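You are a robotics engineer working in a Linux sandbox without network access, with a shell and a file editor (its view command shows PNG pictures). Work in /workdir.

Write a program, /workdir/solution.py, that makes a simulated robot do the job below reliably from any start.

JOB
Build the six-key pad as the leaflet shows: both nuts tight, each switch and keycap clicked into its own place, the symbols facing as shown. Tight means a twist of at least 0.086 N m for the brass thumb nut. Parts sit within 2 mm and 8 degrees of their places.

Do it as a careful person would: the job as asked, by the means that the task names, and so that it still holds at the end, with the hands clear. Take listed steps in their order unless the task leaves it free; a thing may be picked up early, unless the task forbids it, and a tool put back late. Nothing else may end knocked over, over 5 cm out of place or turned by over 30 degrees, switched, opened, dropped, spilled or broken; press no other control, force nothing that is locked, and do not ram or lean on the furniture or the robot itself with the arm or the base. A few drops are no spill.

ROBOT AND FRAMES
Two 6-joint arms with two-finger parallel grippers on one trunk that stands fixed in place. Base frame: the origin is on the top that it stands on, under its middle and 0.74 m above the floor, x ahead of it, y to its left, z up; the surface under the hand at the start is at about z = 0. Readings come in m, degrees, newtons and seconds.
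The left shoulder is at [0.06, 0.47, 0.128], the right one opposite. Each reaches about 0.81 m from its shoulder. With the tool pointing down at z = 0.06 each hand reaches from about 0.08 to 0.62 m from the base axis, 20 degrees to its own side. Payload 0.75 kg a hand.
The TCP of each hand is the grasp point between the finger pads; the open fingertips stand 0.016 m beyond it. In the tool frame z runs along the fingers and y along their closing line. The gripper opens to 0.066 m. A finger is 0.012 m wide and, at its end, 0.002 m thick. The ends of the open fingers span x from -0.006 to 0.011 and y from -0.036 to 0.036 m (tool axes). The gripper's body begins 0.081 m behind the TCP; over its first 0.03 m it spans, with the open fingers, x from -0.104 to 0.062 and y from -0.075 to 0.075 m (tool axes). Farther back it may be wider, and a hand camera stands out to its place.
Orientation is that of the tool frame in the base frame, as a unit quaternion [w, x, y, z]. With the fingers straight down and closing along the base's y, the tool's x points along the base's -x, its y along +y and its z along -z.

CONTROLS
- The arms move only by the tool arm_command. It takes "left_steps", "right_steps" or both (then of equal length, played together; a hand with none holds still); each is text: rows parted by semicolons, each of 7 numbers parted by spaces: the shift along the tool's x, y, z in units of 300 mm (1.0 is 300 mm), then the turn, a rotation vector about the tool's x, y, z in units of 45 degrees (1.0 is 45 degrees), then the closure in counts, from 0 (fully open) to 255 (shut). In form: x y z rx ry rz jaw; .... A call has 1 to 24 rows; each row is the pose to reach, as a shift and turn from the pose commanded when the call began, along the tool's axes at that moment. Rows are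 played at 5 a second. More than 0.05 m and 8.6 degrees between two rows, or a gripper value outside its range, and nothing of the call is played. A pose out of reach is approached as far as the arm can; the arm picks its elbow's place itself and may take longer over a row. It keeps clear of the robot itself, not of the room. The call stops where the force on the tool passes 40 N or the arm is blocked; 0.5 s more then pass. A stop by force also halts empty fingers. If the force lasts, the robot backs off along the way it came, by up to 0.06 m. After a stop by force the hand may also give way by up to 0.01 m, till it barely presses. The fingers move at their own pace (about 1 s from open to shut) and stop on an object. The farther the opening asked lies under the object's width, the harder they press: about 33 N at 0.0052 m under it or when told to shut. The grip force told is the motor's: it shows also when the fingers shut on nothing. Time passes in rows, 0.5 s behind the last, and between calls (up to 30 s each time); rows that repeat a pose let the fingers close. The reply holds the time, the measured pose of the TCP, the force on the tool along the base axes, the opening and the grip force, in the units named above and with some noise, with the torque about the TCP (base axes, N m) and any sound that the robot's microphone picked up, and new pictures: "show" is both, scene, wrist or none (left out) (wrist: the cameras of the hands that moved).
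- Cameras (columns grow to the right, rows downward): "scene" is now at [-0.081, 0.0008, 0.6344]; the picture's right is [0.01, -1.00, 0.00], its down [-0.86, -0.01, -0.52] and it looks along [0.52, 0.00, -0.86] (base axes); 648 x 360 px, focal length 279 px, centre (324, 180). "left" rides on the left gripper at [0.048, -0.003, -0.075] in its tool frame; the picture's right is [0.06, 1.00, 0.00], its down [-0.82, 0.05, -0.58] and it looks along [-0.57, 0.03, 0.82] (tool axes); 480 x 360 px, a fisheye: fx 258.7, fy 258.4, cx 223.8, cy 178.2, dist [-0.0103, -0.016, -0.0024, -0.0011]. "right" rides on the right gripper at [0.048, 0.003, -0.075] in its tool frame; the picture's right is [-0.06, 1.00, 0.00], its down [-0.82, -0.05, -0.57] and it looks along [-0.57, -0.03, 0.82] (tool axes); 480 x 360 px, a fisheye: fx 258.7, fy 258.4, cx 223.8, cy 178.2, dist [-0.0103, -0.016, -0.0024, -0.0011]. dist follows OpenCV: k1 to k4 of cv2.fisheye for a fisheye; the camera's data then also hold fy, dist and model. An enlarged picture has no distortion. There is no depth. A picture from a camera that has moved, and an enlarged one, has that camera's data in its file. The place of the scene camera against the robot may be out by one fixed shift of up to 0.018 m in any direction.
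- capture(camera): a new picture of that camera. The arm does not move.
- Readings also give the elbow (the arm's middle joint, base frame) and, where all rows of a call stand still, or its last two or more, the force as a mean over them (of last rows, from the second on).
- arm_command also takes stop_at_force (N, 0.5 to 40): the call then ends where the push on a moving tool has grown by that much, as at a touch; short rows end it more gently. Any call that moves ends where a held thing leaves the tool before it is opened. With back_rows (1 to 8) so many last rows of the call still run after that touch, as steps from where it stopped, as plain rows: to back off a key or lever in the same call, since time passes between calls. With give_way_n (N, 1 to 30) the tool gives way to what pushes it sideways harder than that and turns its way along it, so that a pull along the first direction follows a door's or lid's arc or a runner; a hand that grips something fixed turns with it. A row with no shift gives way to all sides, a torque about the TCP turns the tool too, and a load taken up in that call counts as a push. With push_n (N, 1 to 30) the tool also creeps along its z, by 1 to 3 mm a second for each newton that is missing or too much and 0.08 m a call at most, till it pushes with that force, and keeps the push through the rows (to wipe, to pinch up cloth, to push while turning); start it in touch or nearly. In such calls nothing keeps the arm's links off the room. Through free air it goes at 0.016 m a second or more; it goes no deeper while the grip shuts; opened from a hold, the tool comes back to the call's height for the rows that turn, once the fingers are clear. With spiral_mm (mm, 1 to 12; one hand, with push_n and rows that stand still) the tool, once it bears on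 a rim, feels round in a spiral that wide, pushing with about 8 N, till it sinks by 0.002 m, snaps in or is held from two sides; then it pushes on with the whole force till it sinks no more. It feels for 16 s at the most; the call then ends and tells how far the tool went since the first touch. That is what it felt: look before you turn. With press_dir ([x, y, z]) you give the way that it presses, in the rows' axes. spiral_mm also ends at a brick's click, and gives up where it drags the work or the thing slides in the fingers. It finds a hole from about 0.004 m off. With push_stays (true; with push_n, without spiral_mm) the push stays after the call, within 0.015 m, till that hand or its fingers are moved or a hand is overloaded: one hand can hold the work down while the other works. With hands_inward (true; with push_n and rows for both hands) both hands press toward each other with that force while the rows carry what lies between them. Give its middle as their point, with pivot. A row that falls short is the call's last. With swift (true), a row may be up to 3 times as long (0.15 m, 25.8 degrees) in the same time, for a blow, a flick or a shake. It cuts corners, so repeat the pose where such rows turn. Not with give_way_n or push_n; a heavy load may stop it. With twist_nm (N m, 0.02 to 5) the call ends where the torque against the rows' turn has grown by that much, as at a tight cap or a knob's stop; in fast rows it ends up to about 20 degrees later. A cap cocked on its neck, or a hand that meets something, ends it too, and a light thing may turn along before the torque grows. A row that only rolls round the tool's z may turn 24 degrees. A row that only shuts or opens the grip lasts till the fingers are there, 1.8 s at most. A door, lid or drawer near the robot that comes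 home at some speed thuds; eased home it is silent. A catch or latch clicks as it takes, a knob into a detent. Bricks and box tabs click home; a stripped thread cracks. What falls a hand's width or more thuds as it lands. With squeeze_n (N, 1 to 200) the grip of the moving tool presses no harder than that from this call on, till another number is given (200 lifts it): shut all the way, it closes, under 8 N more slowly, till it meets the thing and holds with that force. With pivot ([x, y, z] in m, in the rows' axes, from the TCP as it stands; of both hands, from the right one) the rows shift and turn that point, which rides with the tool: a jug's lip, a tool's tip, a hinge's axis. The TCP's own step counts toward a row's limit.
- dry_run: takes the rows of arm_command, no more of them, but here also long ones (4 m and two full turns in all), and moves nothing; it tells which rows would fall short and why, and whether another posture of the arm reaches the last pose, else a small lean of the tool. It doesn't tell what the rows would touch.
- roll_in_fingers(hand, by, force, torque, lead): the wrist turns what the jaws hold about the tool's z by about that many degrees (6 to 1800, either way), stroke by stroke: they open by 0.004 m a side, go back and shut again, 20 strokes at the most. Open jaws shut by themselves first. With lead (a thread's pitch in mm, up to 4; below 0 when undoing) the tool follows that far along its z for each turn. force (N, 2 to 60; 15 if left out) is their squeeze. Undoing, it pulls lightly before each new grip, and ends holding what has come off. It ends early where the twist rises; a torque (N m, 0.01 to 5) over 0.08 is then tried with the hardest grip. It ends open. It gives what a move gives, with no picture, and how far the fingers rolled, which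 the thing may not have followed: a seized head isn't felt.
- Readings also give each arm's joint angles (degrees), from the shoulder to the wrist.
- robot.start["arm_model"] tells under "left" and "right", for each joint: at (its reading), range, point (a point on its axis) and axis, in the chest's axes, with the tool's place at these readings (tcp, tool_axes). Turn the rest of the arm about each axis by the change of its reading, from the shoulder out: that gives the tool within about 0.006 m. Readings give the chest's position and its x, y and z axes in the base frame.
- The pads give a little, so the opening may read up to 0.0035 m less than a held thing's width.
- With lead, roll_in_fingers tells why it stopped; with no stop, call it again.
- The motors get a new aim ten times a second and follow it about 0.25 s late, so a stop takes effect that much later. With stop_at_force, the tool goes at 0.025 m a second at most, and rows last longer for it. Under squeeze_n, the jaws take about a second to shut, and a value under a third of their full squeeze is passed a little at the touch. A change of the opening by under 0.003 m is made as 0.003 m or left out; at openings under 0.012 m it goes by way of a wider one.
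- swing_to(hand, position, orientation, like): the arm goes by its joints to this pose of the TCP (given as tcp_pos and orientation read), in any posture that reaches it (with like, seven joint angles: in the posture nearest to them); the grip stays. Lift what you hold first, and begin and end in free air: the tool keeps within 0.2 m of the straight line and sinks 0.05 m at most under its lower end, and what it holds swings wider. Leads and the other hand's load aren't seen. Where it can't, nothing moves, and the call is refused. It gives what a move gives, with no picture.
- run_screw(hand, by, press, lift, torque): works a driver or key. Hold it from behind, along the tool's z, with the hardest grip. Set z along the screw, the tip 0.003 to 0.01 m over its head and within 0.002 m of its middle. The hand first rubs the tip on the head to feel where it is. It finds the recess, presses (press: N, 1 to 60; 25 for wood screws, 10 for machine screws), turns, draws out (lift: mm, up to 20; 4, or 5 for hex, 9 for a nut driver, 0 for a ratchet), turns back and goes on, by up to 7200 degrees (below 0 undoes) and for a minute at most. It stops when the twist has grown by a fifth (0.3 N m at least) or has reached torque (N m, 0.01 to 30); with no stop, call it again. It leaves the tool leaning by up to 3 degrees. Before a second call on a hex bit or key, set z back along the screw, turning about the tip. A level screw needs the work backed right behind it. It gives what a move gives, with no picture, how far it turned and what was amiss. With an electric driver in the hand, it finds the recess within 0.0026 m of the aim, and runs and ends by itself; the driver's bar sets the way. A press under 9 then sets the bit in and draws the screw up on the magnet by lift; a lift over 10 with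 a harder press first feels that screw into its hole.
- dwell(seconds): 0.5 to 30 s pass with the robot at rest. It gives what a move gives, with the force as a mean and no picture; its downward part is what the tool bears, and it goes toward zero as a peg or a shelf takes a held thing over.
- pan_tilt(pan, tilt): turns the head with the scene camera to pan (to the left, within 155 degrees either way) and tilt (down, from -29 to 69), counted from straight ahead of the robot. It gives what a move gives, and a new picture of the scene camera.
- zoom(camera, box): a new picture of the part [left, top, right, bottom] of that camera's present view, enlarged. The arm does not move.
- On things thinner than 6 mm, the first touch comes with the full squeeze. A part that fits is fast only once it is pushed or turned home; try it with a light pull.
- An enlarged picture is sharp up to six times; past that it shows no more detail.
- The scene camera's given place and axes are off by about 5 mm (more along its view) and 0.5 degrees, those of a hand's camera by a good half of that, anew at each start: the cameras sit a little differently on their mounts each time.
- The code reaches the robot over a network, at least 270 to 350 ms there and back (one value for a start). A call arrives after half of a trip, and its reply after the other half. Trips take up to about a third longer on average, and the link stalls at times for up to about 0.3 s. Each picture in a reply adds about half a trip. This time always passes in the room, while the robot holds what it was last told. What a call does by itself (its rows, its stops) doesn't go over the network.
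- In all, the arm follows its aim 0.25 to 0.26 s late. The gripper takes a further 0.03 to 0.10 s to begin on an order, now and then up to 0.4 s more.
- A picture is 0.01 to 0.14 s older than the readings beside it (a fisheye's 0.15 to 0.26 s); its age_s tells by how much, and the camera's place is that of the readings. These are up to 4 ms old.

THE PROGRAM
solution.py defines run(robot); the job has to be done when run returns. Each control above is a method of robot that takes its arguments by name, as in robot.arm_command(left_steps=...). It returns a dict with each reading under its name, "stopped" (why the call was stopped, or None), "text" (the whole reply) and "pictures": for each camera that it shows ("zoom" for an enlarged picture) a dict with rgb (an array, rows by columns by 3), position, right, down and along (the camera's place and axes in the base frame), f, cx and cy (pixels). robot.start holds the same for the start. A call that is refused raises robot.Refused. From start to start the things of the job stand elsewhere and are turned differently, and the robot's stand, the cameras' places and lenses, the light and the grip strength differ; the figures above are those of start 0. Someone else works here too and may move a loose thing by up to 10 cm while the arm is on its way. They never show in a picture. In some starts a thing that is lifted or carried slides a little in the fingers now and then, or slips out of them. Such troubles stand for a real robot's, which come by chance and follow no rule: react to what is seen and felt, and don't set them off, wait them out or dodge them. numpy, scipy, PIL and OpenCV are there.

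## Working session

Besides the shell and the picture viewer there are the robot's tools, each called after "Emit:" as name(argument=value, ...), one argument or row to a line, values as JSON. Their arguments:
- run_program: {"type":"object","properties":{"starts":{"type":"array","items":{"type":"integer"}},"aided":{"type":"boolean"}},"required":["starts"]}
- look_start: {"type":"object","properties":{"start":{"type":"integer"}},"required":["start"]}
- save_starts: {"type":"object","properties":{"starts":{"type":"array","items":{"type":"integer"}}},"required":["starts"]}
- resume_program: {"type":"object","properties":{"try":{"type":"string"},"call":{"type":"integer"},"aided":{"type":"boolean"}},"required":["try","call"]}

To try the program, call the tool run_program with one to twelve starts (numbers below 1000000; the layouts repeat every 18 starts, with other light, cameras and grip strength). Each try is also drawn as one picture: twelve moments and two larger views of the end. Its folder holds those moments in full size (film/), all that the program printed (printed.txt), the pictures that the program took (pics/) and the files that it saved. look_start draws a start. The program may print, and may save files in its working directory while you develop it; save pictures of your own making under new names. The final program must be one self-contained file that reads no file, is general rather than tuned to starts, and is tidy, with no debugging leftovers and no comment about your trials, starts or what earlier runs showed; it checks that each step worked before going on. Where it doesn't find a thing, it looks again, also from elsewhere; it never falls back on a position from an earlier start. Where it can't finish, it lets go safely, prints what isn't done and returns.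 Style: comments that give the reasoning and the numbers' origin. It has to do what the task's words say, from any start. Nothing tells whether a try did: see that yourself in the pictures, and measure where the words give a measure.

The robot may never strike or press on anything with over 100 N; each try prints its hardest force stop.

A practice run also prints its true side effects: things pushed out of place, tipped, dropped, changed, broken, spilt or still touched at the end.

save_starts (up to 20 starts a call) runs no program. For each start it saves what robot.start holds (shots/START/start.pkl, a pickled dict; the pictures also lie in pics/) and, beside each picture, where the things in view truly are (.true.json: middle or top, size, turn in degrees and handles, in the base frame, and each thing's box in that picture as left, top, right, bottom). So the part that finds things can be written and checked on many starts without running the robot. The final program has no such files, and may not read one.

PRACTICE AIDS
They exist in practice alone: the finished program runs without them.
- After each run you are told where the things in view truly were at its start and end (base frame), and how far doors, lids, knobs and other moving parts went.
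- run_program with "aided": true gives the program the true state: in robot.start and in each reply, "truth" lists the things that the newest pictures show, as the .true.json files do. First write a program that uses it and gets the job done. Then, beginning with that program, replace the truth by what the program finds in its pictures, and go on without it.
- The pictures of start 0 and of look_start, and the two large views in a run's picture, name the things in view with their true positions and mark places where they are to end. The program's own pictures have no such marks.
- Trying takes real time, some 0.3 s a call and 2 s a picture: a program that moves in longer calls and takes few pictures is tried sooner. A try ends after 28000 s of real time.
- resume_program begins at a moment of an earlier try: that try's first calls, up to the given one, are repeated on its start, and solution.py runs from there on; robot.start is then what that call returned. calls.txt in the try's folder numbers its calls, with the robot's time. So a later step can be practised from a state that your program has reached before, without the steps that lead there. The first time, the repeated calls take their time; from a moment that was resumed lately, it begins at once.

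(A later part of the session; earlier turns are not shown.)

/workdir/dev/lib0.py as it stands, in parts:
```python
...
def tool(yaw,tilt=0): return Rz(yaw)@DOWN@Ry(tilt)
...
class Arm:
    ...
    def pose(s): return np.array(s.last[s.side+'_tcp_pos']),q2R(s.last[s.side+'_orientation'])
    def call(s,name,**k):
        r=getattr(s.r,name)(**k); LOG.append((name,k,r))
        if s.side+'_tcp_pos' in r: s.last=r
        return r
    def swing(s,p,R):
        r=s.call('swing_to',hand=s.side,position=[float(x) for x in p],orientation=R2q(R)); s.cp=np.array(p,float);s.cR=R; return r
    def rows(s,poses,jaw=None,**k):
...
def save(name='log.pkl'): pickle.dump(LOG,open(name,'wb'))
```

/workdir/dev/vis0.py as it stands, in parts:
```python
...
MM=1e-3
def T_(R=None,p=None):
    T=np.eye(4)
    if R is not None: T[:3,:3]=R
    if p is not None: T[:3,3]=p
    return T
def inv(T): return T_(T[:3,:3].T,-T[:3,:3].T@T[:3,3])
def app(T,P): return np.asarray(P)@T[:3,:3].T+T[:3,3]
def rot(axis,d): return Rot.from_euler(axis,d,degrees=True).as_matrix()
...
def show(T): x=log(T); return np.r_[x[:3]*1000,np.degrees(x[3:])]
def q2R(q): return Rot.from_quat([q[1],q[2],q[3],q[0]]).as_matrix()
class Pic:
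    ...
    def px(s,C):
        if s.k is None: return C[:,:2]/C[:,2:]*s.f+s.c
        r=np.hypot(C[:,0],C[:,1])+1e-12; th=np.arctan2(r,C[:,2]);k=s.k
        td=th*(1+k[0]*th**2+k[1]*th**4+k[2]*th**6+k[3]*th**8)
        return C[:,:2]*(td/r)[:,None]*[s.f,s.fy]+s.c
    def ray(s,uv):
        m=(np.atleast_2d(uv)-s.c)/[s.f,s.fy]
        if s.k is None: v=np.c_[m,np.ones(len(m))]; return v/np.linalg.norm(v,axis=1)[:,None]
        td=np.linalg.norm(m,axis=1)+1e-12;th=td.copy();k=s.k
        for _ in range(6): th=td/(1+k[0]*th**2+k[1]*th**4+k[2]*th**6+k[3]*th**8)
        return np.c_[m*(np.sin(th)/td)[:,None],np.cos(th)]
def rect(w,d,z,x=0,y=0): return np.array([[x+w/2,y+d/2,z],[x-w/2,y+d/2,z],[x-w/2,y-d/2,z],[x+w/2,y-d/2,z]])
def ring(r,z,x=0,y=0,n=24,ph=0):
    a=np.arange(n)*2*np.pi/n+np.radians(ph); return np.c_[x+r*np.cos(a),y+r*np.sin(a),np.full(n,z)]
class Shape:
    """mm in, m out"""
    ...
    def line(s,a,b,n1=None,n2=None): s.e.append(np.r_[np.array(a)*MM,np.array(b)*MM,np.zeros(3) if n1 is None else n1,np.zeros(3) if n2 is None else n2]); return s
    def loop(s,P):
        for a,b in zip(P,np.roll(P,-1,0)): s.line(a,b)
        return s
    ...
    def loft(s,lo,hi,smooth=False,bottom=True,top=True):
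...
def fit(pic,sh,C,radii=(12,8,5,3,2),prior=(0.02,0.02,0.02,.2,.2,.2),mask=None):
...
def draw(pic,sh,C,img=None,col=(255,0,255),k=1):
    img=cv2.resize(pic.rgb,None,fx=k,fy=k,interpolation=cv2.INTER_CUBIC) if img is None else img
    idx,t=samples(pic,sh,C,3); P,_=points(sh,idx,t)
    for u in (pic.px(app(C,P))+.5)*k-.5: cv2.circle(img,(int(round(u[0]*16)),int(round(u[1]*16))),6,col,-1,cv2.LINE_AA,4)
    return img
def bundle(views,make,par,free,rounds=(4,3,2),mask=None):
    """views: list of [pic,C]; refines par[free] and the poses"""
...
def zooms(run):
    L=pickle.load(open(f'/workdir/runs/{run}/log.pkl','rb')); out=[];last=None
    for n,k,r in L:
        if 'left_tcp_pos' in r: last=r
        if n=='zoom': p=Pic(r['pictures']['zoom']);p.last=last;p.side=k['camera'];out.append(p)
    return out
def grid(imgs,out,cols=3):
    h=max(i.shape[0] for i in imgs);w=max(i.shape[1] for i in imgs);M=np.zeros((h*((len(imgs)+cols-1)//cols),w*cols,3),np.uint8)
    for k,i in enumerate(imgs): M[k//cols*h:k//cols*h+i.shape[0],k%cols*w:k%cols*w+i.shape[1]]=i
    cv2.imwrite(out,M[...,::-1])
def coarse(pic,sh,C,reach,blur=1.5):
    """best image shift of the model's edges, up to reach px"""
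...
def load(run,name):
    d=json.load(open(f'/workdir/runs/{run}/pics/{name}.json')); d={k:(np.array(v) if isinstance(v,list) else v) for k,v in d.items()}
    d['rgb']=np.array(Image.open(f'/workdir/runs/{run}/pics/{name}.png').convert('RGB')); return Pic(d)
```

View /tmp/a.png

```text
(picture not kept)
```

View /tmp/b.png

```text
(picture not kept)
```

```bash
cd /workdir/dev
cat > a4.py <<'EOF'
from vis0 import *
Z=zooms('008_start0')
def tri(items):
    A=[];b=[]
    for p,uv,y in items:
        l=p.last; tool=T_(q2R(l['right_orientation']),l['right_tcp_pos']); C=inv(tool)@p.T
        d=C[:3,:3]@p.ray(uv)[0]; o=C[:3,3]-[0,y,0]; M=np.eye(3)-np.outer(d,d); A.append(M);b.append(M@o)
    x=np.linalg.lstsq(np.vstack(A),np.concatenate(b),rcond=None); return x[0]*1000,np.sqrt(x[1])*1000
pts={'LA':[(157,139),(416,513),(567,893)],'LA2':[(137,139),(396,513),(546,894)],'LB':[(196,274),(442,651),(585,1031)],
     'RA':[(1213,72),(945,479),(792,878)],'RA2':[(1233,69),(967,477),(812,875)],'RB':[(1194,214),(941,621),(796,1018)]}
for k,v in pts.items():
    sg=-1 if k[0]=='L' else 1
    print(k,*tri([(Z[i],[(x+.5)/3-.5,(y-390*j+.5)/3-.5+170],sg*Z[i].last['right_finger_gap']/2) for j,(i,(x,y)) in enumerate(zip((1,3,5),v))]))
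# wider finger outline from the 360px zooms (openings 66,33,14)
pts={'L root inner':[(96,412),(630-480,411),(186,891-480)],'R root inner':[(384,405),(810-480,406),(293,888-480)],'L slot tip':[(157,226),(674-480,224),(214,702-480)]}
for k,v in pts.items():
    sg=-1 if k[0]=='L' else 1
    print(k,*tri([(Z[i],[x,y],sg*Z[i].last['right_finger_gap']/2) for i,(x,y) in zip((0,2,4),v)]))
def nut(r=9,h=12,lo=3,hr=2.2):
    return Shape().loft(ring(r,lo,n=48),ring(r,h,n=48),smooth=True).loop(ring(hr,h))
par=dict(r=9,h=12,lo=3,hr=2.2);views=[]
for p in (Z[13],Z[14],load('003_start0','026_zoom')):
    W=T_(None,[0.205,-0.152,0]);C=coarse(p,nut(),inv(p.T)@W,130);C,o=fit(p,nut(),C,radii=(8,8,5,3));views.append([p,C])
par=bundle(views,nut,par,['lo','hr'],rounds=(6,4,3,2))
for (p,C) in views: print((p.T@C)[:3,3]*1000,(p.T@C)[:3,2])
ims=[draw(p,nut(**par),C,col=(0,255,255)) for p,C in views]
def base(sx=75,top=12,hz=15,hr=5.8,sz=31,sr=2,tr=1.2,ch=1,rx=55,ry=8,rw=2.4,rz=15,ox=86,oy=-31,ow=5,y0=-37,y1=47,bx=94,ph=0):
    s=Shape()
    for x in (-sx,sx):
        s.loft(ring(hr,top,x,n=6,ph=ph),ring(hr,hz,x,n=6,ph=ph)); s.loft(ring(sr,hz,x,n=16),ring(sr,sz-ch,x,n=16),smooth=True,bottom=False);s.loop(ring(tr,sz,x,n=12))
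    for y in (-ry,ry): s.loft(rect(2*rx,rw,top,0,y),rect(2*rx,rw,rz,0,y))
    s.loop(rect(2*ox,ow,top,0,oy))
    for y in (y0,y1): s.line([-85,y,top],[85,y,top])
    for x in (-bx,bx): s.line([x,y0+8,top],[x,y1-8,top])
    return s
par=dict(sx=75,top=12,hz=15,hr=5.8,sz=31,sr=2,tr=1.2,ch=1,rx=55,ry=8,rw=2.4,rz=15,ox=86,oy=-31,ow=5,y0=-37,y1=47,bx=94,ph=0)
def top(p,W,h,hx,hy,k=4):
    C=inv(p.T)@W
    xs=np.arange(-hx,hx,1/k)+.5/k;ys=-(np.arange(-hy,hy,1/k)+.5/k);X,Y=np.meshgrid(xs,ys)
    u=p.px(app(C,np.c_[X.ravel(),Y.ravel(),np.full(X.size,h)]*MM)).reshape(*X.shape,2).astype(np.float32)
    im=cv2.remap(p.rgb,u[...,0],u[...,1],cv2.INTER_LINEAR)
    for x in range(-hx//10*10+10,hx,10): cv2.line(im,((x+hx)*k,0),((x+hx)*k,8 if x else 20),(255,0,0))
    for y in range(-hy//10*10+10,hy,10): cv2.line(im,(0,(hy-y)*k),(8 if y else 20,(hy-y)*k),(255,0,0))
    return im
Z4=zooms('004_start0')
a=top(Z4[4],T_(rot('z',-2),[0.255,0.117,0]),19,110,55,3)
b=top(Z4[6],T_(rot('z',-90),[0.367,0.305,0]),23,110,55,3)
grid([np.hstack([cv2.resize(i,(440,440)) for i in ims]),np.hstack([a,b])],'/tmp/a.png',1)
EOF
python3 a4.py
```

```text
LA [ 7.07  -1.753 16.349] [0.276]
LA2 [ 7.047 -3.083 16.529] [0.222]
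LB [-2.715 -1.67  16.236] [0.271]
RA [ 7.327 -1.563 16.39 ] [0.067]
RA2 [ 7.34  -0.256 16.588] [0.14]
RB [-2.558 -1.623 16.415] [0.136]
L root inner [-25.533  -9.606 -57.321] [0.7]
R root inner [-29.299   7.775 -56.152] [1.014]
L slot tip [-0.692 -3.73   2.738] [0.53]
{'lo': 2.89, 'hr': 2.39} [0.92, 0.87, 0.85]
[ 199.995 -148.112   -2.003] [ 0.01  -0.017  1.   ]
[ 203.829 -148.193   -1.644] [-0.016 -0.019  1.   ]
[ 203.921 -147.47    -1.618] [-0.01  -0.038  0.999]
```

View /tmp/a.png

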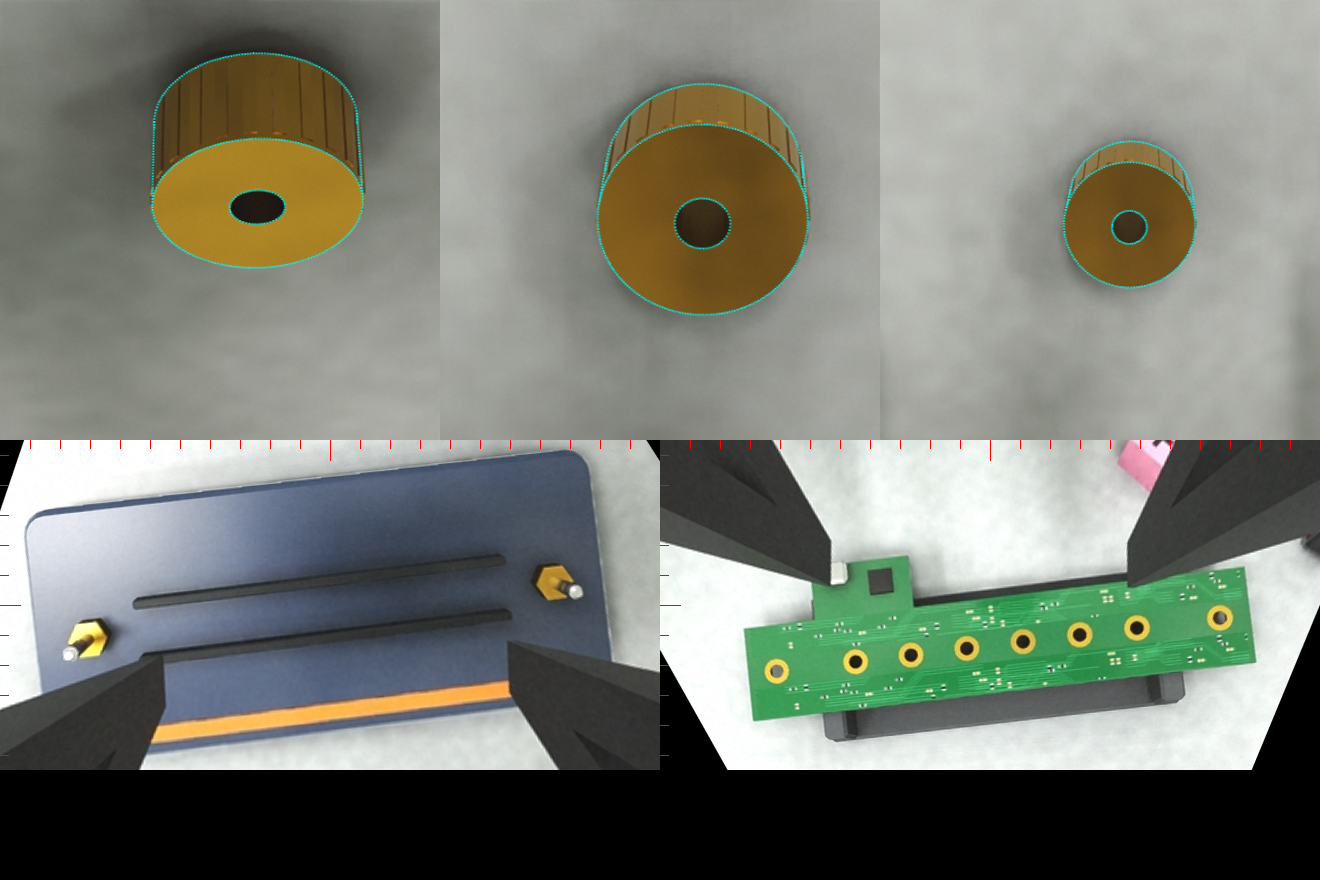

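```bash
cd /workdir/dev
cat > a5.py <<'EOF'
from vis0 import *
Z=zooms('008_start0');Z4=zooms('004_start0')
def base(sx=75,top=12,hz=15,hr=5.8,sz=31,sr=2,tr=1.2,ch=1,rx=61,ry=9,rw=2.4,rz=15,ox=86,oy=-34,ow=5,by=41,bx=94):
    s=Shape()
    for x in (-sx,sx):
        s.loft(ring(hr,top,x,n=6),ring(hr,hz,x,n=6)); s.loft(ring(sr,hz,x,n=16),ring(sr,sz-ch,x,n=16),smooth=True,bottom=False);s.loop(ring(tr,sz,x,n=12))
    for y in (-ry,ry): s.loft(rect(2*rx,rw,top,0,y),rect(2*rx,rw,rz,0,y))
    s.loop(rect(2*ox,ow,top,0,oy))
    for y in (-by,by): s.line([-85,y,top],[85,y,top])
    for x in (-bx,bx): s.line([x,-32,top],[x,32,top])
    return s
par=dict(sx=75,top=12,hz=15,hr=5.8,sz=31,sr=2,tr=1.2,ch=1,rx=61,ry=9,rw=2.4,rz=15,ox=86,oy=-34,ow=5,by=41,bx=94)
views=[]
W=T_(rot('z',5),[0.253,0.117,0.007])
for p in [Z4[4],Z[18],Z[19],Z[20],Z[17],Z4[3],Z4[5]]:
    C=coarse(p,base(),inv(p.T)@W,int(p.f*0.05))
    C,o=fit(p,base(),C,radii=(12,8,8,5,3) if p.f<600 else (20,12,8,5,3),prior=(.02,.02,.02,.2,.2,.2) if p.f<600 else (.005,.005,.005,.003,.003,.003)); views.append([p,C])
    if p is Z4[4]: W=p.T@C
par=bundle(views,base,par,[k for k in par if k not in('sx','sz')],rounds=(8,6,4,3,2))
for p,C in views: print(show(p.T@C))
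ims=[draw(p,base(**par),C,col=(0,255,255)) for p,C in views]
def pcb(L=170,W=32,H=1.6,pitch=19,sx=75,R=4,r=2.2,r2=2.2,t0=-61,t1=-28,ty=33):
    s=Shape().loft(rect(L,W,-H),rect(L,W,0)).loft(rect(t1-t0,ty-W/2,-H,(t0+t1)/2,(ty+W/2)/2),rect(t1-t0,ty-W/2,0,(t0+t1)/2,(ty+W/2)/2))
    for x in (-sx,sx): s.loop(ring(R,0,x)).loop(ring(r,0,x,n=16))
    for i in range(6): s.loop(ring(R,0,(i-2.5)*pitch)).loop(ring(r2,0,(i-2.5)*pitch,n=16))
    return s
par=dict(L=170,W=32,H=1.6,pitch=19,sx=75,R=4,r=2.2,r2=2.2,t0=-61,t1=-28,ty=33);views=[]
W=T_(rot('z',-83),[0.355,0.302,0.022])
for p in Z4[6:8]:
    C=coarse(p,pcb(),inv(p.T)@W,int(p.f*0.05));C,o=fit(p,pcb(),C,radii=(8,8,5,3));views.append([p,C]);W=p.T@C
par=bundle(views,pcb,par,[k for k in par if k not in('sx',)],rounds=(12,8,6,4,3,2))
for p,C in views: print(show(p.T@C))
ims+=[draw(p,pcb(**par),C,col=(255,0,255)) for p,C in views]
grid([cv2.resize(i,None,fx=.85,fy=.85,interpolation=cv2.INTER_AREA) for i in ims],'/tmp/a.png',3)
EOF
python3 a5.py
```

```text
{'top': 12.77, 'hz': 16.62, 'hr': 5.84, 'sr': 1.82, 'tr': 0.95, 'ch': 2.65, 'rx': 60.39, 'ry': 9.05, 'rw': 3.08, 'rz': 16.13, 'ox': 85.68, 'oy': -34.32, 'ow': 5.25, 'by': 40.38, 'bx': 93.48} [0.83, 0.78, 0.91, 0.83, 0.44, 0.28, 0.34]
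[252.429 116.905   8.482  -0.325   1.592   4.502]
[256.649 118.287   9.147  -0.979   3.268   4.2  ]
[248.559 116.92   10.374   1.422   1.961   4.449]
[249.345 112.217   8.698  -1.652   1.231   4.524]
[257.273 113.653  13.362  -3.204   2.104   5.234]
[250.77  123.077   9.441   2.243  -0.642   4.521]
[253.353 114.256   4.668  -3.498  -2.861   3.674]
{'L': 169.67, 'W': 32.18, 'H': 0.05, 'pitch': 19.04, 'R': 4.18, 'r': 2.3, 'r2': 2.16, 't0': -60.1, 't1': -25.8, 'ty': 35.02} [0.91, 0.66]
[353.896 303.382  22.009  -2.595  -0.014 -83.581]
[360.874 303.723  21.973  -1.868   2.319 -83.126]
```

View /tmp/a.png

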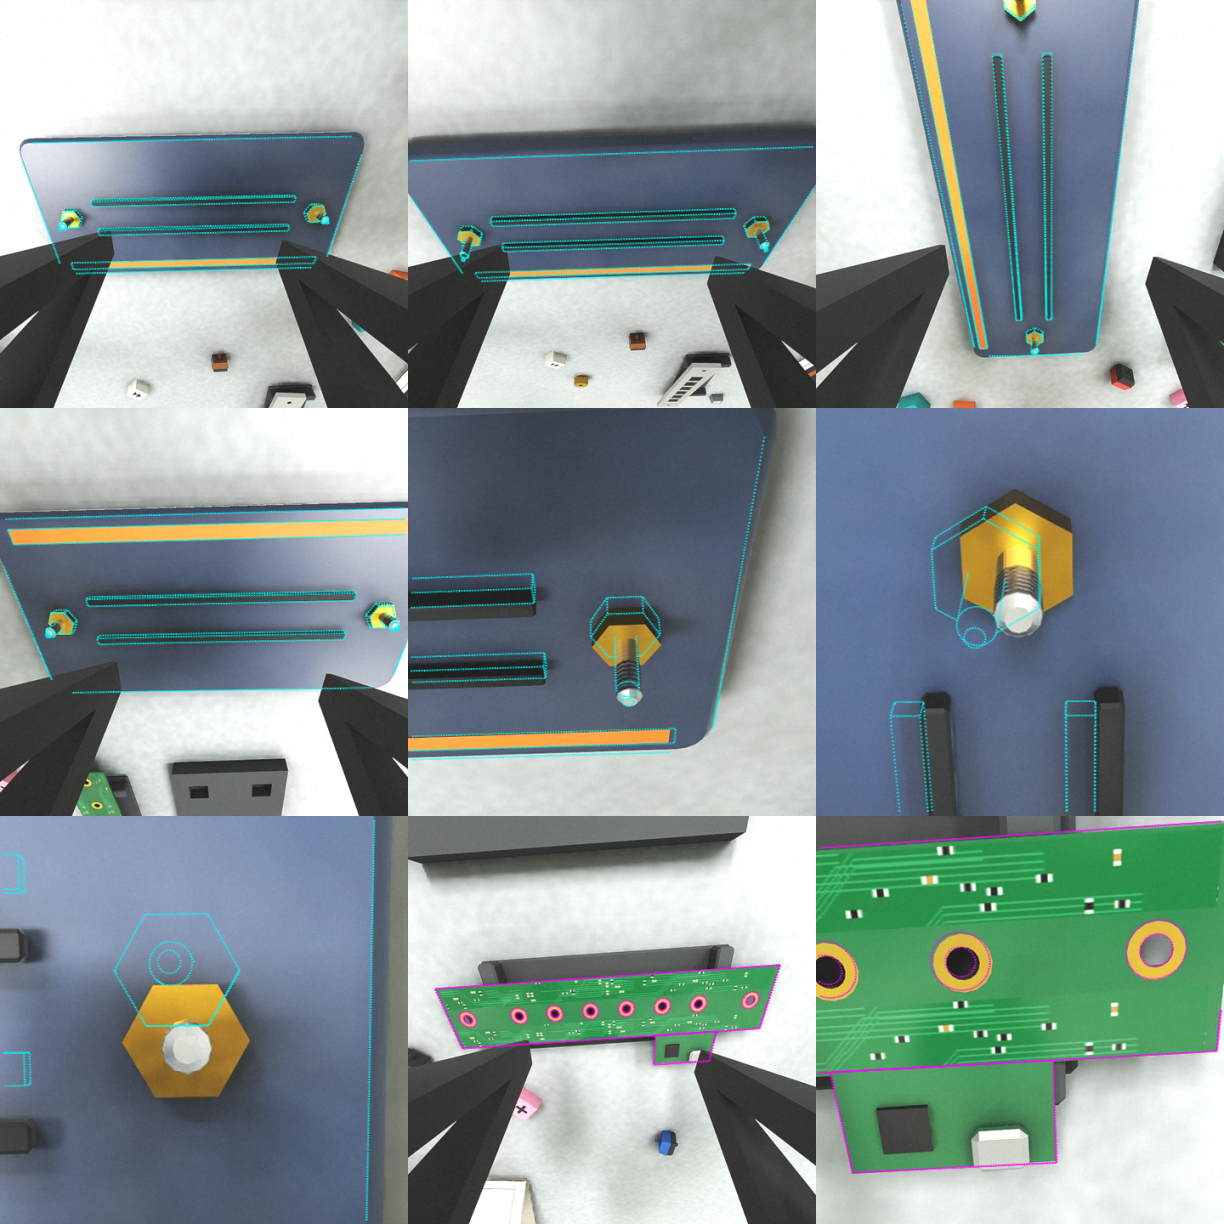

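```bash
cd /workdir/dev; python3 - <<'EOF'
s=open('a5.py').read()
s=s.replace("    C=coarse(p,base(),inv(p.T)@W,int(p.f*0.05))\n","""    C=coarse(p,base(),inv(p.T)@W,int(p.f*0.05))
    for q,x,uv in ((Z[17],75,(260,340)),(Z4[3],-75,(238,246)),(Z4[5],75,(222,271))):
        if p is q:
            C=inv(p.T)@W; c=app(C,np.array([x,0,31])*MM); C=T_(Rot.from_rotvec(np.cross(c/np.linalg.norm(c),p.ray(uv)[0])).as_matrix())@C
""").replace("par=dict(sx=75,top=12,hz=15,hr=5.8,sz=31,sr=2,tr=1.2,ch=1,rx=61,ry=9,rw=2.4,rz=15,ox=86,oy=-34,ow=5,by=41,bx=94)","par=dict(sx=75,top=12.5,hz=16.5,hr=5.8,sz=31,sr=2,tr=1.2,ch=1,rx=60,ry=9,rw=3,rz=16.5,ox=86,oy=-34,ow=5,by=40.4,bx=93.5)").replace("fit(p,base(),C","fit(p,base(**par),C").replace("(.005,.005,.005,.003,.003,.003)","(.02,.02,.02,.05,.05,.05)")
s=s[:s.index('def pcb')]+"grid([cv2.resize(i,None,fx=.85,fy=.85,interpolation=cv2.INTER_AREA) for i in ims[4:]],'/tmp/a.png',3)"
open('a6.py','w').write(s)
EOF
python3 a6.py
```

```text
{'top': 14.81, 'hz': 18.56, 'hr': 5.94, 'sr': 2.05, 'tr': 1.18, 'ch': 1.05, 'rx': 59.79, 'ry': 8.98, 'rw': 3.02, 'rz': 18.32, 'ox': 85.52, 'oy': -34.14, 'ow': 5.25, 'by': 40.17, 'bx': 93.22} [0.86, 0.81, 0.91, 0.89, 0.26, 0.34, 0.5]
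[252.384 117.01    6.909  -0.596   1.611   4.482]
[256.507 118.553   7.413  -1.201   3.252   4.192]
[248.625 117.007   9.13    1.508   1.937   4.447]
[249.281 112.028   7.183  -1.373   1.253   4.524]
[259.297 113.874   8.539  -1.541  -1.618   6.69 ]
[246.361 133.436   9.418  -0.067   0.765  10.686]
[253.989 105.752   8.149  -1.03   -0.406   5.928]
```

View /tmp/a.png

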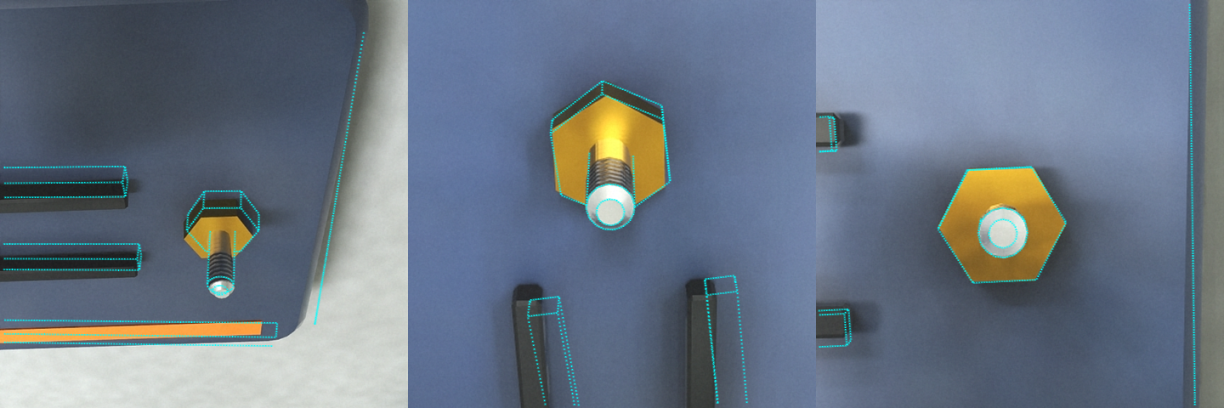

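```bash
cd /workdir/dev; cat > a7.py <<'EOF'
exec(open('a6.py').read().split("views=[]")[0])
p=Z[17]
pts=lambda top,hz,rz:np.array([[75,0,31],[75-5.85,0,hz],[75+5.85,0,hz],[75-2.92,5.07,hz],[75+2.92,5.07,hz],[75-2.92,5.07,top],[75+2.92,5.07,top],[60,7.5,rz],[60,-10.5,rz],[85.5,-31.5,top],[85.5,-36.7,top]])*MM
uv=(np.array([[221,290],[184,240],[251,237],[200,218],[236,217],[200,199],[234,198],[128,207],[138,275],[262,321],[261,334]])+.5)/.85-.5
C0=inv(p.T)@T_(rot('z',4.5),[0.255,0.117,0.008])
r=least_squares(lambda x:(p.px(app(C0@exp(x[:6]*1e-2),pts(*x[6:])))-uv).ravel(),[0]*6+[11,15,15]); print(r.x[6:],np.abs(r.fun).max())
top,hz,rz=r.x[6:]; par.update(top=top,hz=hz,rz=rz)
views=[[p,C0@exp(r.x[:6]*1e-2)]]
W=T_(rot('z',4.5),[0.253,0.117,0.009])
for p in [Z4[4],Z[18],Z[19],Z[20]]:
    C=coarse(p,base(**par),inv(p.T)@W,int(p.f*0.05)); C,o=fit(p,base(**par),C,radii=(12,8,8,5,3)); views.append([p,C])
par=bundle(views,base,par,[k for k in par if k not in('sx','sz')],rounds=(4,3,2,2))
for p,C in views: print(show(p.T@C))
grid([draw(p,base(**par),C,col=(0,255,255)) for p,C in views[:3]],'/tmp/a.png',3)
EOF
python3 a7.py
```

```text
[15.002 19.5   18.591] 0.9557104853998908
{'top': 14.79, 'hz': 18.86, 'hr': 6.03, 'sr': 2.08, 'tr': 1.22, 'ch': 1.16, 'rx': 59.93, 'ry': 8.95, 'rw': 3.04, 'rz': 18.43, 'ox': 85.57, 'oy': -34.14, 'ow': 5.22, 'by': 40.14, 'bx': 93.22} [0.77, 0.87, 0.84, 0.89, 0.94]
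[257.554 111.236  11.011  -1.333   2.504   4.989]
[252.41  117.001   6.93   -0.725   1.624   4.474]
[256.523 118.576   7.394  -1.339   3.261   4.166]
[248.546 117.014   9.251   1.552   1.93    4.449]
[249.277 112.043   7.211  -1.256   1.264   4.529]
```

View /tmp/a.png

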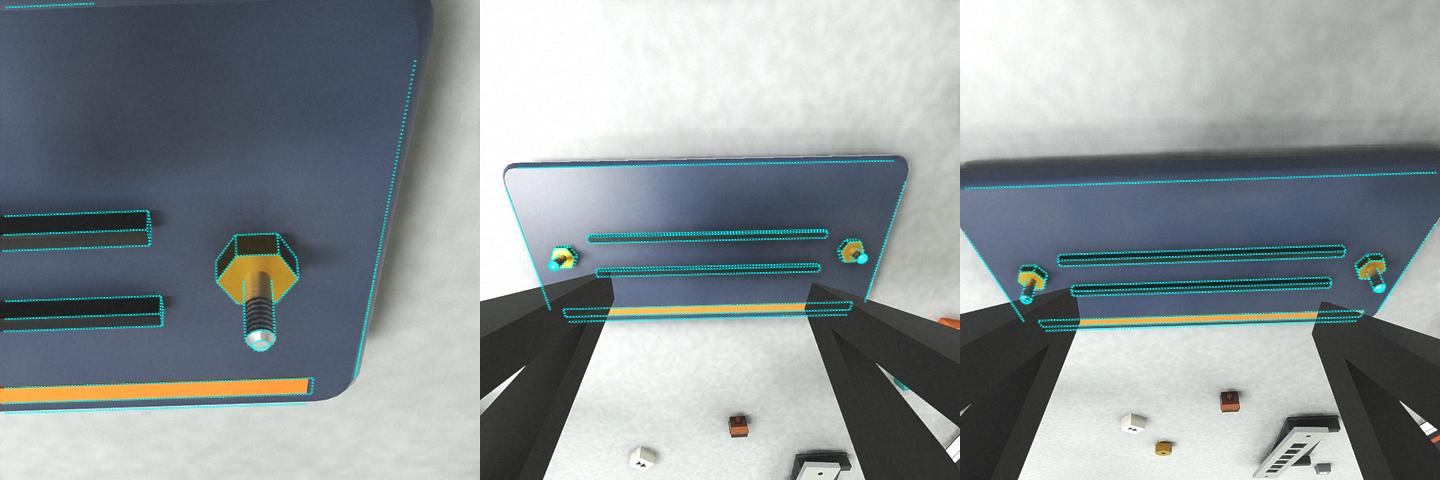

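```bash
cd /workdir
cat >> dev/lib0.py <<'EOF'
def T_(R=None,p=None):
    T=np.eye(4)
    if R is not None: T[:3,:3]=R
    if p is not None: T[:3,3]=p
    return T
class Kin:
    def __init__(s,start,side):
        m=start['arm_model'][side]; k=[0,1,3,4,5,6]; o=np.array(start['chest position'])
        s.at=np.array(m['at'])[k];s.p=np.array(m['point'])[k]+o;s.a=np.array(m['axis'])[k];s.a/=np.linalg.norm(s.a,axis=1)[:,None]
        u,_,v=np.linalg.svd(np.array(m['tool_axes']).T); s.T0=T_(u@v,np.array(m['tcp'])+o)
    def fk(s,q,jac=False):
        T=np.eye(4);P=[];A=[]
        for a,p,d in zip(s.a,s.p,np.radians(q-s.at)):
            P.append(T[:3,:3]@p+T[:3,3]);A.append(T[:3,:3]@a);R=Rot.from_rotvec(a*d).as_matrix();T=T@T_(R,p-R@p)
        T=T@s.T0
        if jac: A=np.array(A);return T,np.r_[np.cross(A,T[:3,3]-np.array(P)).T,A.T]*np.pi/180
        return T
    def ik(s,p,R,q):
        q=np.array(q,float)
        for _ in range(30):
            T,J=s.fk(q,True);e=np.r_[p-T[:3,3],Rot.from_matrix(R@T[:3,:3].T).as_rotvec()]
            d=np.linalg.lstsq(J,e,rcond=1e-4)[0];q+=d*min(1,20/np.abs(d).max())
            if np.abs(d).max()<1e-4:break
        return q
EOF
cat > solution.py <<'EOF'
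import sys,time; sys.path.insert(0,'/workdir/dev')
from lib0 import *
np.set_printoptions(precision=2)
def run(robot):
    t0=time.time(); rng=np.random.default_rng(0)
    R=Arm(robot,'right');K=Kin(robot.start,'right')
    robot.swing_to(hand='left',position=[0.3,0.45,0.25],orientation=[0,0,1,0])
    def Q(): return np.array(R.last['right_joint angles'])[[0,1,3,4,5,6]]
    def pr(q): T=K.fk(q); return T[:3,3],T[:3,:3]
    for P0 in ([0.25,0.0,0.10],[0.25,-0.15,0.10]):
        P0=np.array(P0); R.swing(P0+[0,0,0.03],tool(20))
        print('fk err',(K.fk(Q())[:3,3]-R.pose()[0])*1000)
        for name in ['desc15x3','desc15x8','desc25x5','desc10x10','all2','dither','dither2']:
            E=[];EQ=[]
            for k in range(7):
                p=P0+rng.uniform(-2,2,3)*1e-3; Rt=tool(20+rng.uniform(-1,1)); q=K.ik(p,Rt,Q())
                if name.startswith('desc'):
                    h,n=[int(x) for x in name[4:].split('x')]
                    qa=K.ik(p+[0,0,h*1e-3],Rt,q); qb=K.ik(p+[0,0,h*1e-3+0.012],Rt,q)+[1.5,0,0,2,0,2]
                    poses=[pr(qb)]*2+[pr((qa+qb)/2),pr(qa)]+[(p+[0,0,h*1e-3*(1-(i+1)/n)],Rt) for i in range(n)]
                elif name=='all2':
                    d=np.array([2,-2,-2,2,2,2.]); poses=[pr(q+d)]*3+[pr(q+d*x) for x in (.75,.5,.25,0)]
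                elif name=='dither':
                    d=np.array([1,1,-1.5,1.5,1.5,1.5]); poses=[pr(q+d*(-1)**(i//2)*(1-(i//2)/8)) for i in range(18)]
                else:
                    d=np.array([1,1.5,-2,2,2,2]); poses=[pr(q+d*(-1)**i*(1-i/16)) for i in range(17)]
                R.rows(poses); m,Rm=R.pose(); E.append(np.r_[(m-p)*1000,Rot.from_matrix(Rm@Rt.T).as_rotvec(degrees=True)]);EQ.append(K.ik(m,Rm,q)-q)
                if k==6:
                    R.call('dwell',seconds=3); creep=(R.pose()[0]-m)*1000
            print(name,'mean',np.mean(E,0),'std',np.std(E,0),'q',np.mean(EQ,0),np.std(EQ,0),'creep',creep)
    print(time.time()-t0)
    save()
EOF
```

```text
(no output)
```

Emit:
run_program(
  starts=[0],
)

```text
start 0: the program ran to its end; ended at 376 s after 115 calls; force stops 0; side effects: none; picture: runs/009_start0/film.png
truly, at the start (base frame, m): keypad base middle [0.255, 0.117, 0.016], turned -2.0 degrees; keypad circuit board middle [0.367, 0.305, 0.016], turned -90.0 degrees; switch plate middle [0.341, -0.168, 0.017], turned -98.0 degrees; brass thumb nut middle [0.205, -0.152, 0.006], turned -167.0 degrees; brass thumb nut middle [0.115, 0.179, 0.006], turned -179.0 degrees; red key switch middle [0.386, 0.179, 0.008], turned -36.0 degrees; yellow key switch middle [0.187, 0.365, 0.008], turned -5.0 degrees; blue key switch middle [0.472, 0.347, 0.008], turned -100.0 degrees; brown key switch middle [0.275, -0.035, 0.008], turned 92.0 degrees; green key switch middle [0.24, 0.401, 0.008], turned -135.0 degrees; purple key switch middle [-0.005, 0.238, 0.008], turned 104.0 degrees; white keycap middle [0.186, -0.079, 0.006], turned 136.0 degrees; teal keycap middle [0.405, 0.011, 0.006], turned -164.0 degrees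; grey keycap middle [0.414, -0.266, 0.006], turned 2.0 degrees; orange keycap middle [0.419, 0.049, 0.006], turned -13.0 degrees; black keycap middle [0.402, -0.055, 0.006], turned -96.0 degrees
truly, at the end (base frame, m): keypad base middle [0.255, 0.117, 0.016], turned -2.0 degrees; keypad circuit board middle [0.367, 0.305, 0.016], turned -90.0 degrees; switch plate middle [0.341, -0.168, 0.017], turned -98.0 degrees; brass thumb nut middle [0.205, -0.152, 0.006], turned -167.0 degrees; brass thumb nut middle [0.115, 0.179, 0.006], turned -179.0 degrees; red key switch middle [0.386, 0.179, 0.008], turned -36.0 degrees; yellow key switch middle [0.187, 0.365, 0.008], turned -5.0 degrees; blue key switch middle [0.472, 0.347, 0.008], turned -100.0 degrees; brown key switch middle [0.275, -0.035, 0.008], turned 92.0 degrees; green key switch middle [0.24, 0.401, 0.008], turned -135.0 degrees; purple key switch middle [-0.005, 0.238, 0.008], turned 104.0 degrees; white keycap middle [0.186, -0.079, 0.006], turned 136.0 degrees; teal keycap middle [0.405, 0.011, 0.006], turned -164.0 degrees; grey keycap middle [0.414, -0.266, 0.006], turned 2.0 degrees; orange keycap middle [0.419, 0.049, 0.006], turned -13.0 degrees; black keycap middle [0.402, -0.055, 0.006], turned -96.0 degrees
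.27 1.94 0.28 0.12 0.1 ] q [-0.05  0.88 -0.03  0.21  0.34  0.02] [0.06 0.24 0.1  0.11 0.14 0.08] creep [ 0.  -0.4 -0.9]
desc15x8 mean [-1.47 -1.21 -5.71 -0.81  0.54 -0.08] std [0.76 0.51 1.61 0.2  0.12 0.11] q [0.02 0.59 0.1  0.2  0.26 0.07] [0.09 0.21 0.23 0.08 0.23 0.14] creep [-0.1 -0.4 -0.5]
desc25x5 mean [-0.91 -0.78 -5.03 -0.74  0.42 -0.09] std [0.67 0.33 1.62 0.14 0.17 0.14] q [ 0.02  0.61 -0.08  0.11  0.3   0.09] [0.1  0.18 0.22 0.13 0.24 0.13] creep [ 0.  -0.6 -1.2]
desc10x10 mean [-1.29 -0.97 -6.71 -0.92  0.6  -0.1 ] std [0.55 0.35 1.26 0.13 0.13 0.16] q [ 0.01  0.79 -0.05  0.21  0.34  0.08] [0.04 0.14 0.23 0.11 0.22 0.16] creep [-0.1 -0.2 -0.9]
all2 mean [-2.03 -0.53 -3.79 -0.42  0.42 -0.11] std [0.6  0.36 0.52 0.11 0.05 0.08] q [0.1  0.29 0.23 0.24 0.02 0.17] [0.1  0.09 0.19 0.07 0.19 0.16] creep [-0.1 -0.8 -1.5]
dither mean [ -1.27  -2.47 -12.84  -1.57   0.49   0.07] std [0.23 0.62 0.86 0.12 0.06 0.12] q [ 0.08  1.18  0.48 -0.14 -0.02  0.04] [0.05 0.11 0.23 0.07 0.16 0.14] creep [0.2 0.1 0.4]
dither2 mean [ -1.19  -2.8  -13.86  -1.7    0.66  -0.  ] std [0.55 0.66 1.78 0.2  0.08 0.13] q [ 0.02  1.3   0.47 -0.03  0.05  0.03] [0.05 0.18 0.13 0.12 0.12 0.16] creep [0.1 0.1 1. ]
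fk err [ 0.17 -0.32  0.13]
desc15x3 mean [-1.1  -0.28 -1.15 -0.25  0.39 -0.08] std [0.45 0.55 0.36 0.06 0.05 0.16] q [ 0.01  0.2  -0.03  0.22  0.24  0.01] [0.09 0.1  0.12 0.06 0.09 0.14] creep [-0.3 -0.3 -0.7]
desc15x8 mean [-1.25 -0.41 -1.2  -0.28  0.28 -0.11] std [0.72 0.29 0.38 0.08 0.14 0.12] q [0.08 0.15 0.05 0.11 0.19 0.15] [0.1  0.09 0.15 0.15 0.1  0.11] creep [ 0.2 -0.3 -0.8]
desc25x5 mean [-1.48 -0.59 -1.2  -0.29  0.4  -0.1 ] std [0.38 0.31 0.46 0.05 0.09 0.13] q [0.04 0.14 0.06 0.21 0.25 0.07] [0.03 0.07 0.09 0.07 0.14 0.16] creep [-0.3 -0.3 -0.7]
desc10x10 mean [-1.26 -0.84 -1.66 -0.29  0.33 -0.17] std [0.33 0.35 0.44 0.08 0.14 0.13] q [0.03 0.14 0.16 0.15 0.12 0.14] [0.07 0.09 0.14 0.11 0.18 0.21] creep [-0.2 -0.5 -0.4]
all2 mean [-1.41 -0.35 -1.38 -0.21  0.35 -0.04] std [0.42 0.47 0.33 0.07 0.15 0.12] q [0.06 0.14 0.09 0.21 0.12 0.02] [0.12 0.08 0.11 0.16 0.11 0.21] creep [-0.2 -0.8 -1. ]
dither mean [-1.12 -2.77 -7.61 -1.15  0.58  0.01] std [0.49 0.61 0.4  0.12 0.09 0.11] q [-0.02  0.85  0.45 -0.09 -0.01  0.  ] [0.1  0.09 0.07 0.12 0.13 0.13] creep [0.2 0.5 0.5]
dither2 mean [-1.25 -2.6  -7.54 -1.07  0.61  0.06] std [0.44 0.65 0.66 0.18 0.06 0.11] q [-0.03  0.82  0.47 -0.02 -0.06 -0.08] [0.07 0.1  0.06 0.09 0.12 0.08] creep [ 0.1 -0.1  0.3]
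252.73103642463684
```

```bash
cd /workdir; cat $(ls -d runs/* | tail -1)/printed.txt | sed 's/  */ /g' | head -9
```

```text
fk err [0.08 0.12 0.23]
desc15x3 mean [-0.82 -1.33 -7.58 -1.02 0.64 -0.1 ] std [0.38 0.27 1.94 0.28 0.12 0.1 ] q [-0.05 0.88 -0.03 0.21 0.34 0.02] [0.06 0.24 0.1 0.11 0.14 0.08] creep [ 0. -0.4 -0.9]
desc15x8 mean [-1.47 -1.21 -5.71 -0.81 0.54 -0.08] std [0.76 0.51 1.61 0.2 0.12 0.11] q [0.02 0.59 0.1 0.2 0.26 0.07] [0.09 0.21 0.23 0.08 0.23 0.14] creep [-0.1 -0.4 -0.5]
desc25x5 mean [-0.91 -0.78 -5.03 -0.74 0.42 -0.09] std [0.67 0.33 1.62 0.14 0.17 0.14] q [ 0.02 0.61 -0.08 0.11 0.3 0.09] [0.1 0.18 0.22 0.13 0.24 0.13] creep [ 0. -0.6 -1.2]
desc10x10 mean [-1.29 -0.97 -6.71 -0.92 0.6 -0.1 ] std [0.55 0.35 1.26 0.13 0.13 0.16] q [ 0.01 0.79 -0.05 0.21 0.34 0.08] [0.04 0.14 0.23 0.11 0.22 0.16] creep [-0.1 -0.2 -0.9]
all2 mean [-2.03 -0.53 -3.79 -0.42 0.42 -0.11] std [0.6 0.36 0.52 0.11 0.05 0.08] q [0.1 0.29 0.23 0.24 0.02 0.17] [0.1 0.09 0.19 0.07 0.19 0.16] creep [-0.1 -0.8 -1.5]
dither mean [ -1.27 -2.47 -12.84 -1.57 0.49 0.07] std [0.23 0.62 0.86 0.12 0.06 0.12] q [ 0.08 1.18 0.48 -0.14 -0.02 0.04] [0.05 0.11 0.23 0.07 0.16 0.14] creep [0.2 0.1 0.4]
dither2 mean [ -1.19 -2.8 -13.86 -1.7 0.66 -0. ] std [0.55 0.66 1.78 0.2 0.08 0.13] q [ 0.02 1.3 0.47 -0.03 0.05 0.03] [0.05 0.18 0.13 0.12 0.12 0.16] creep [0.1 0.1 1. ]
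fk err [ 0.17 -0.32 0.13]
```

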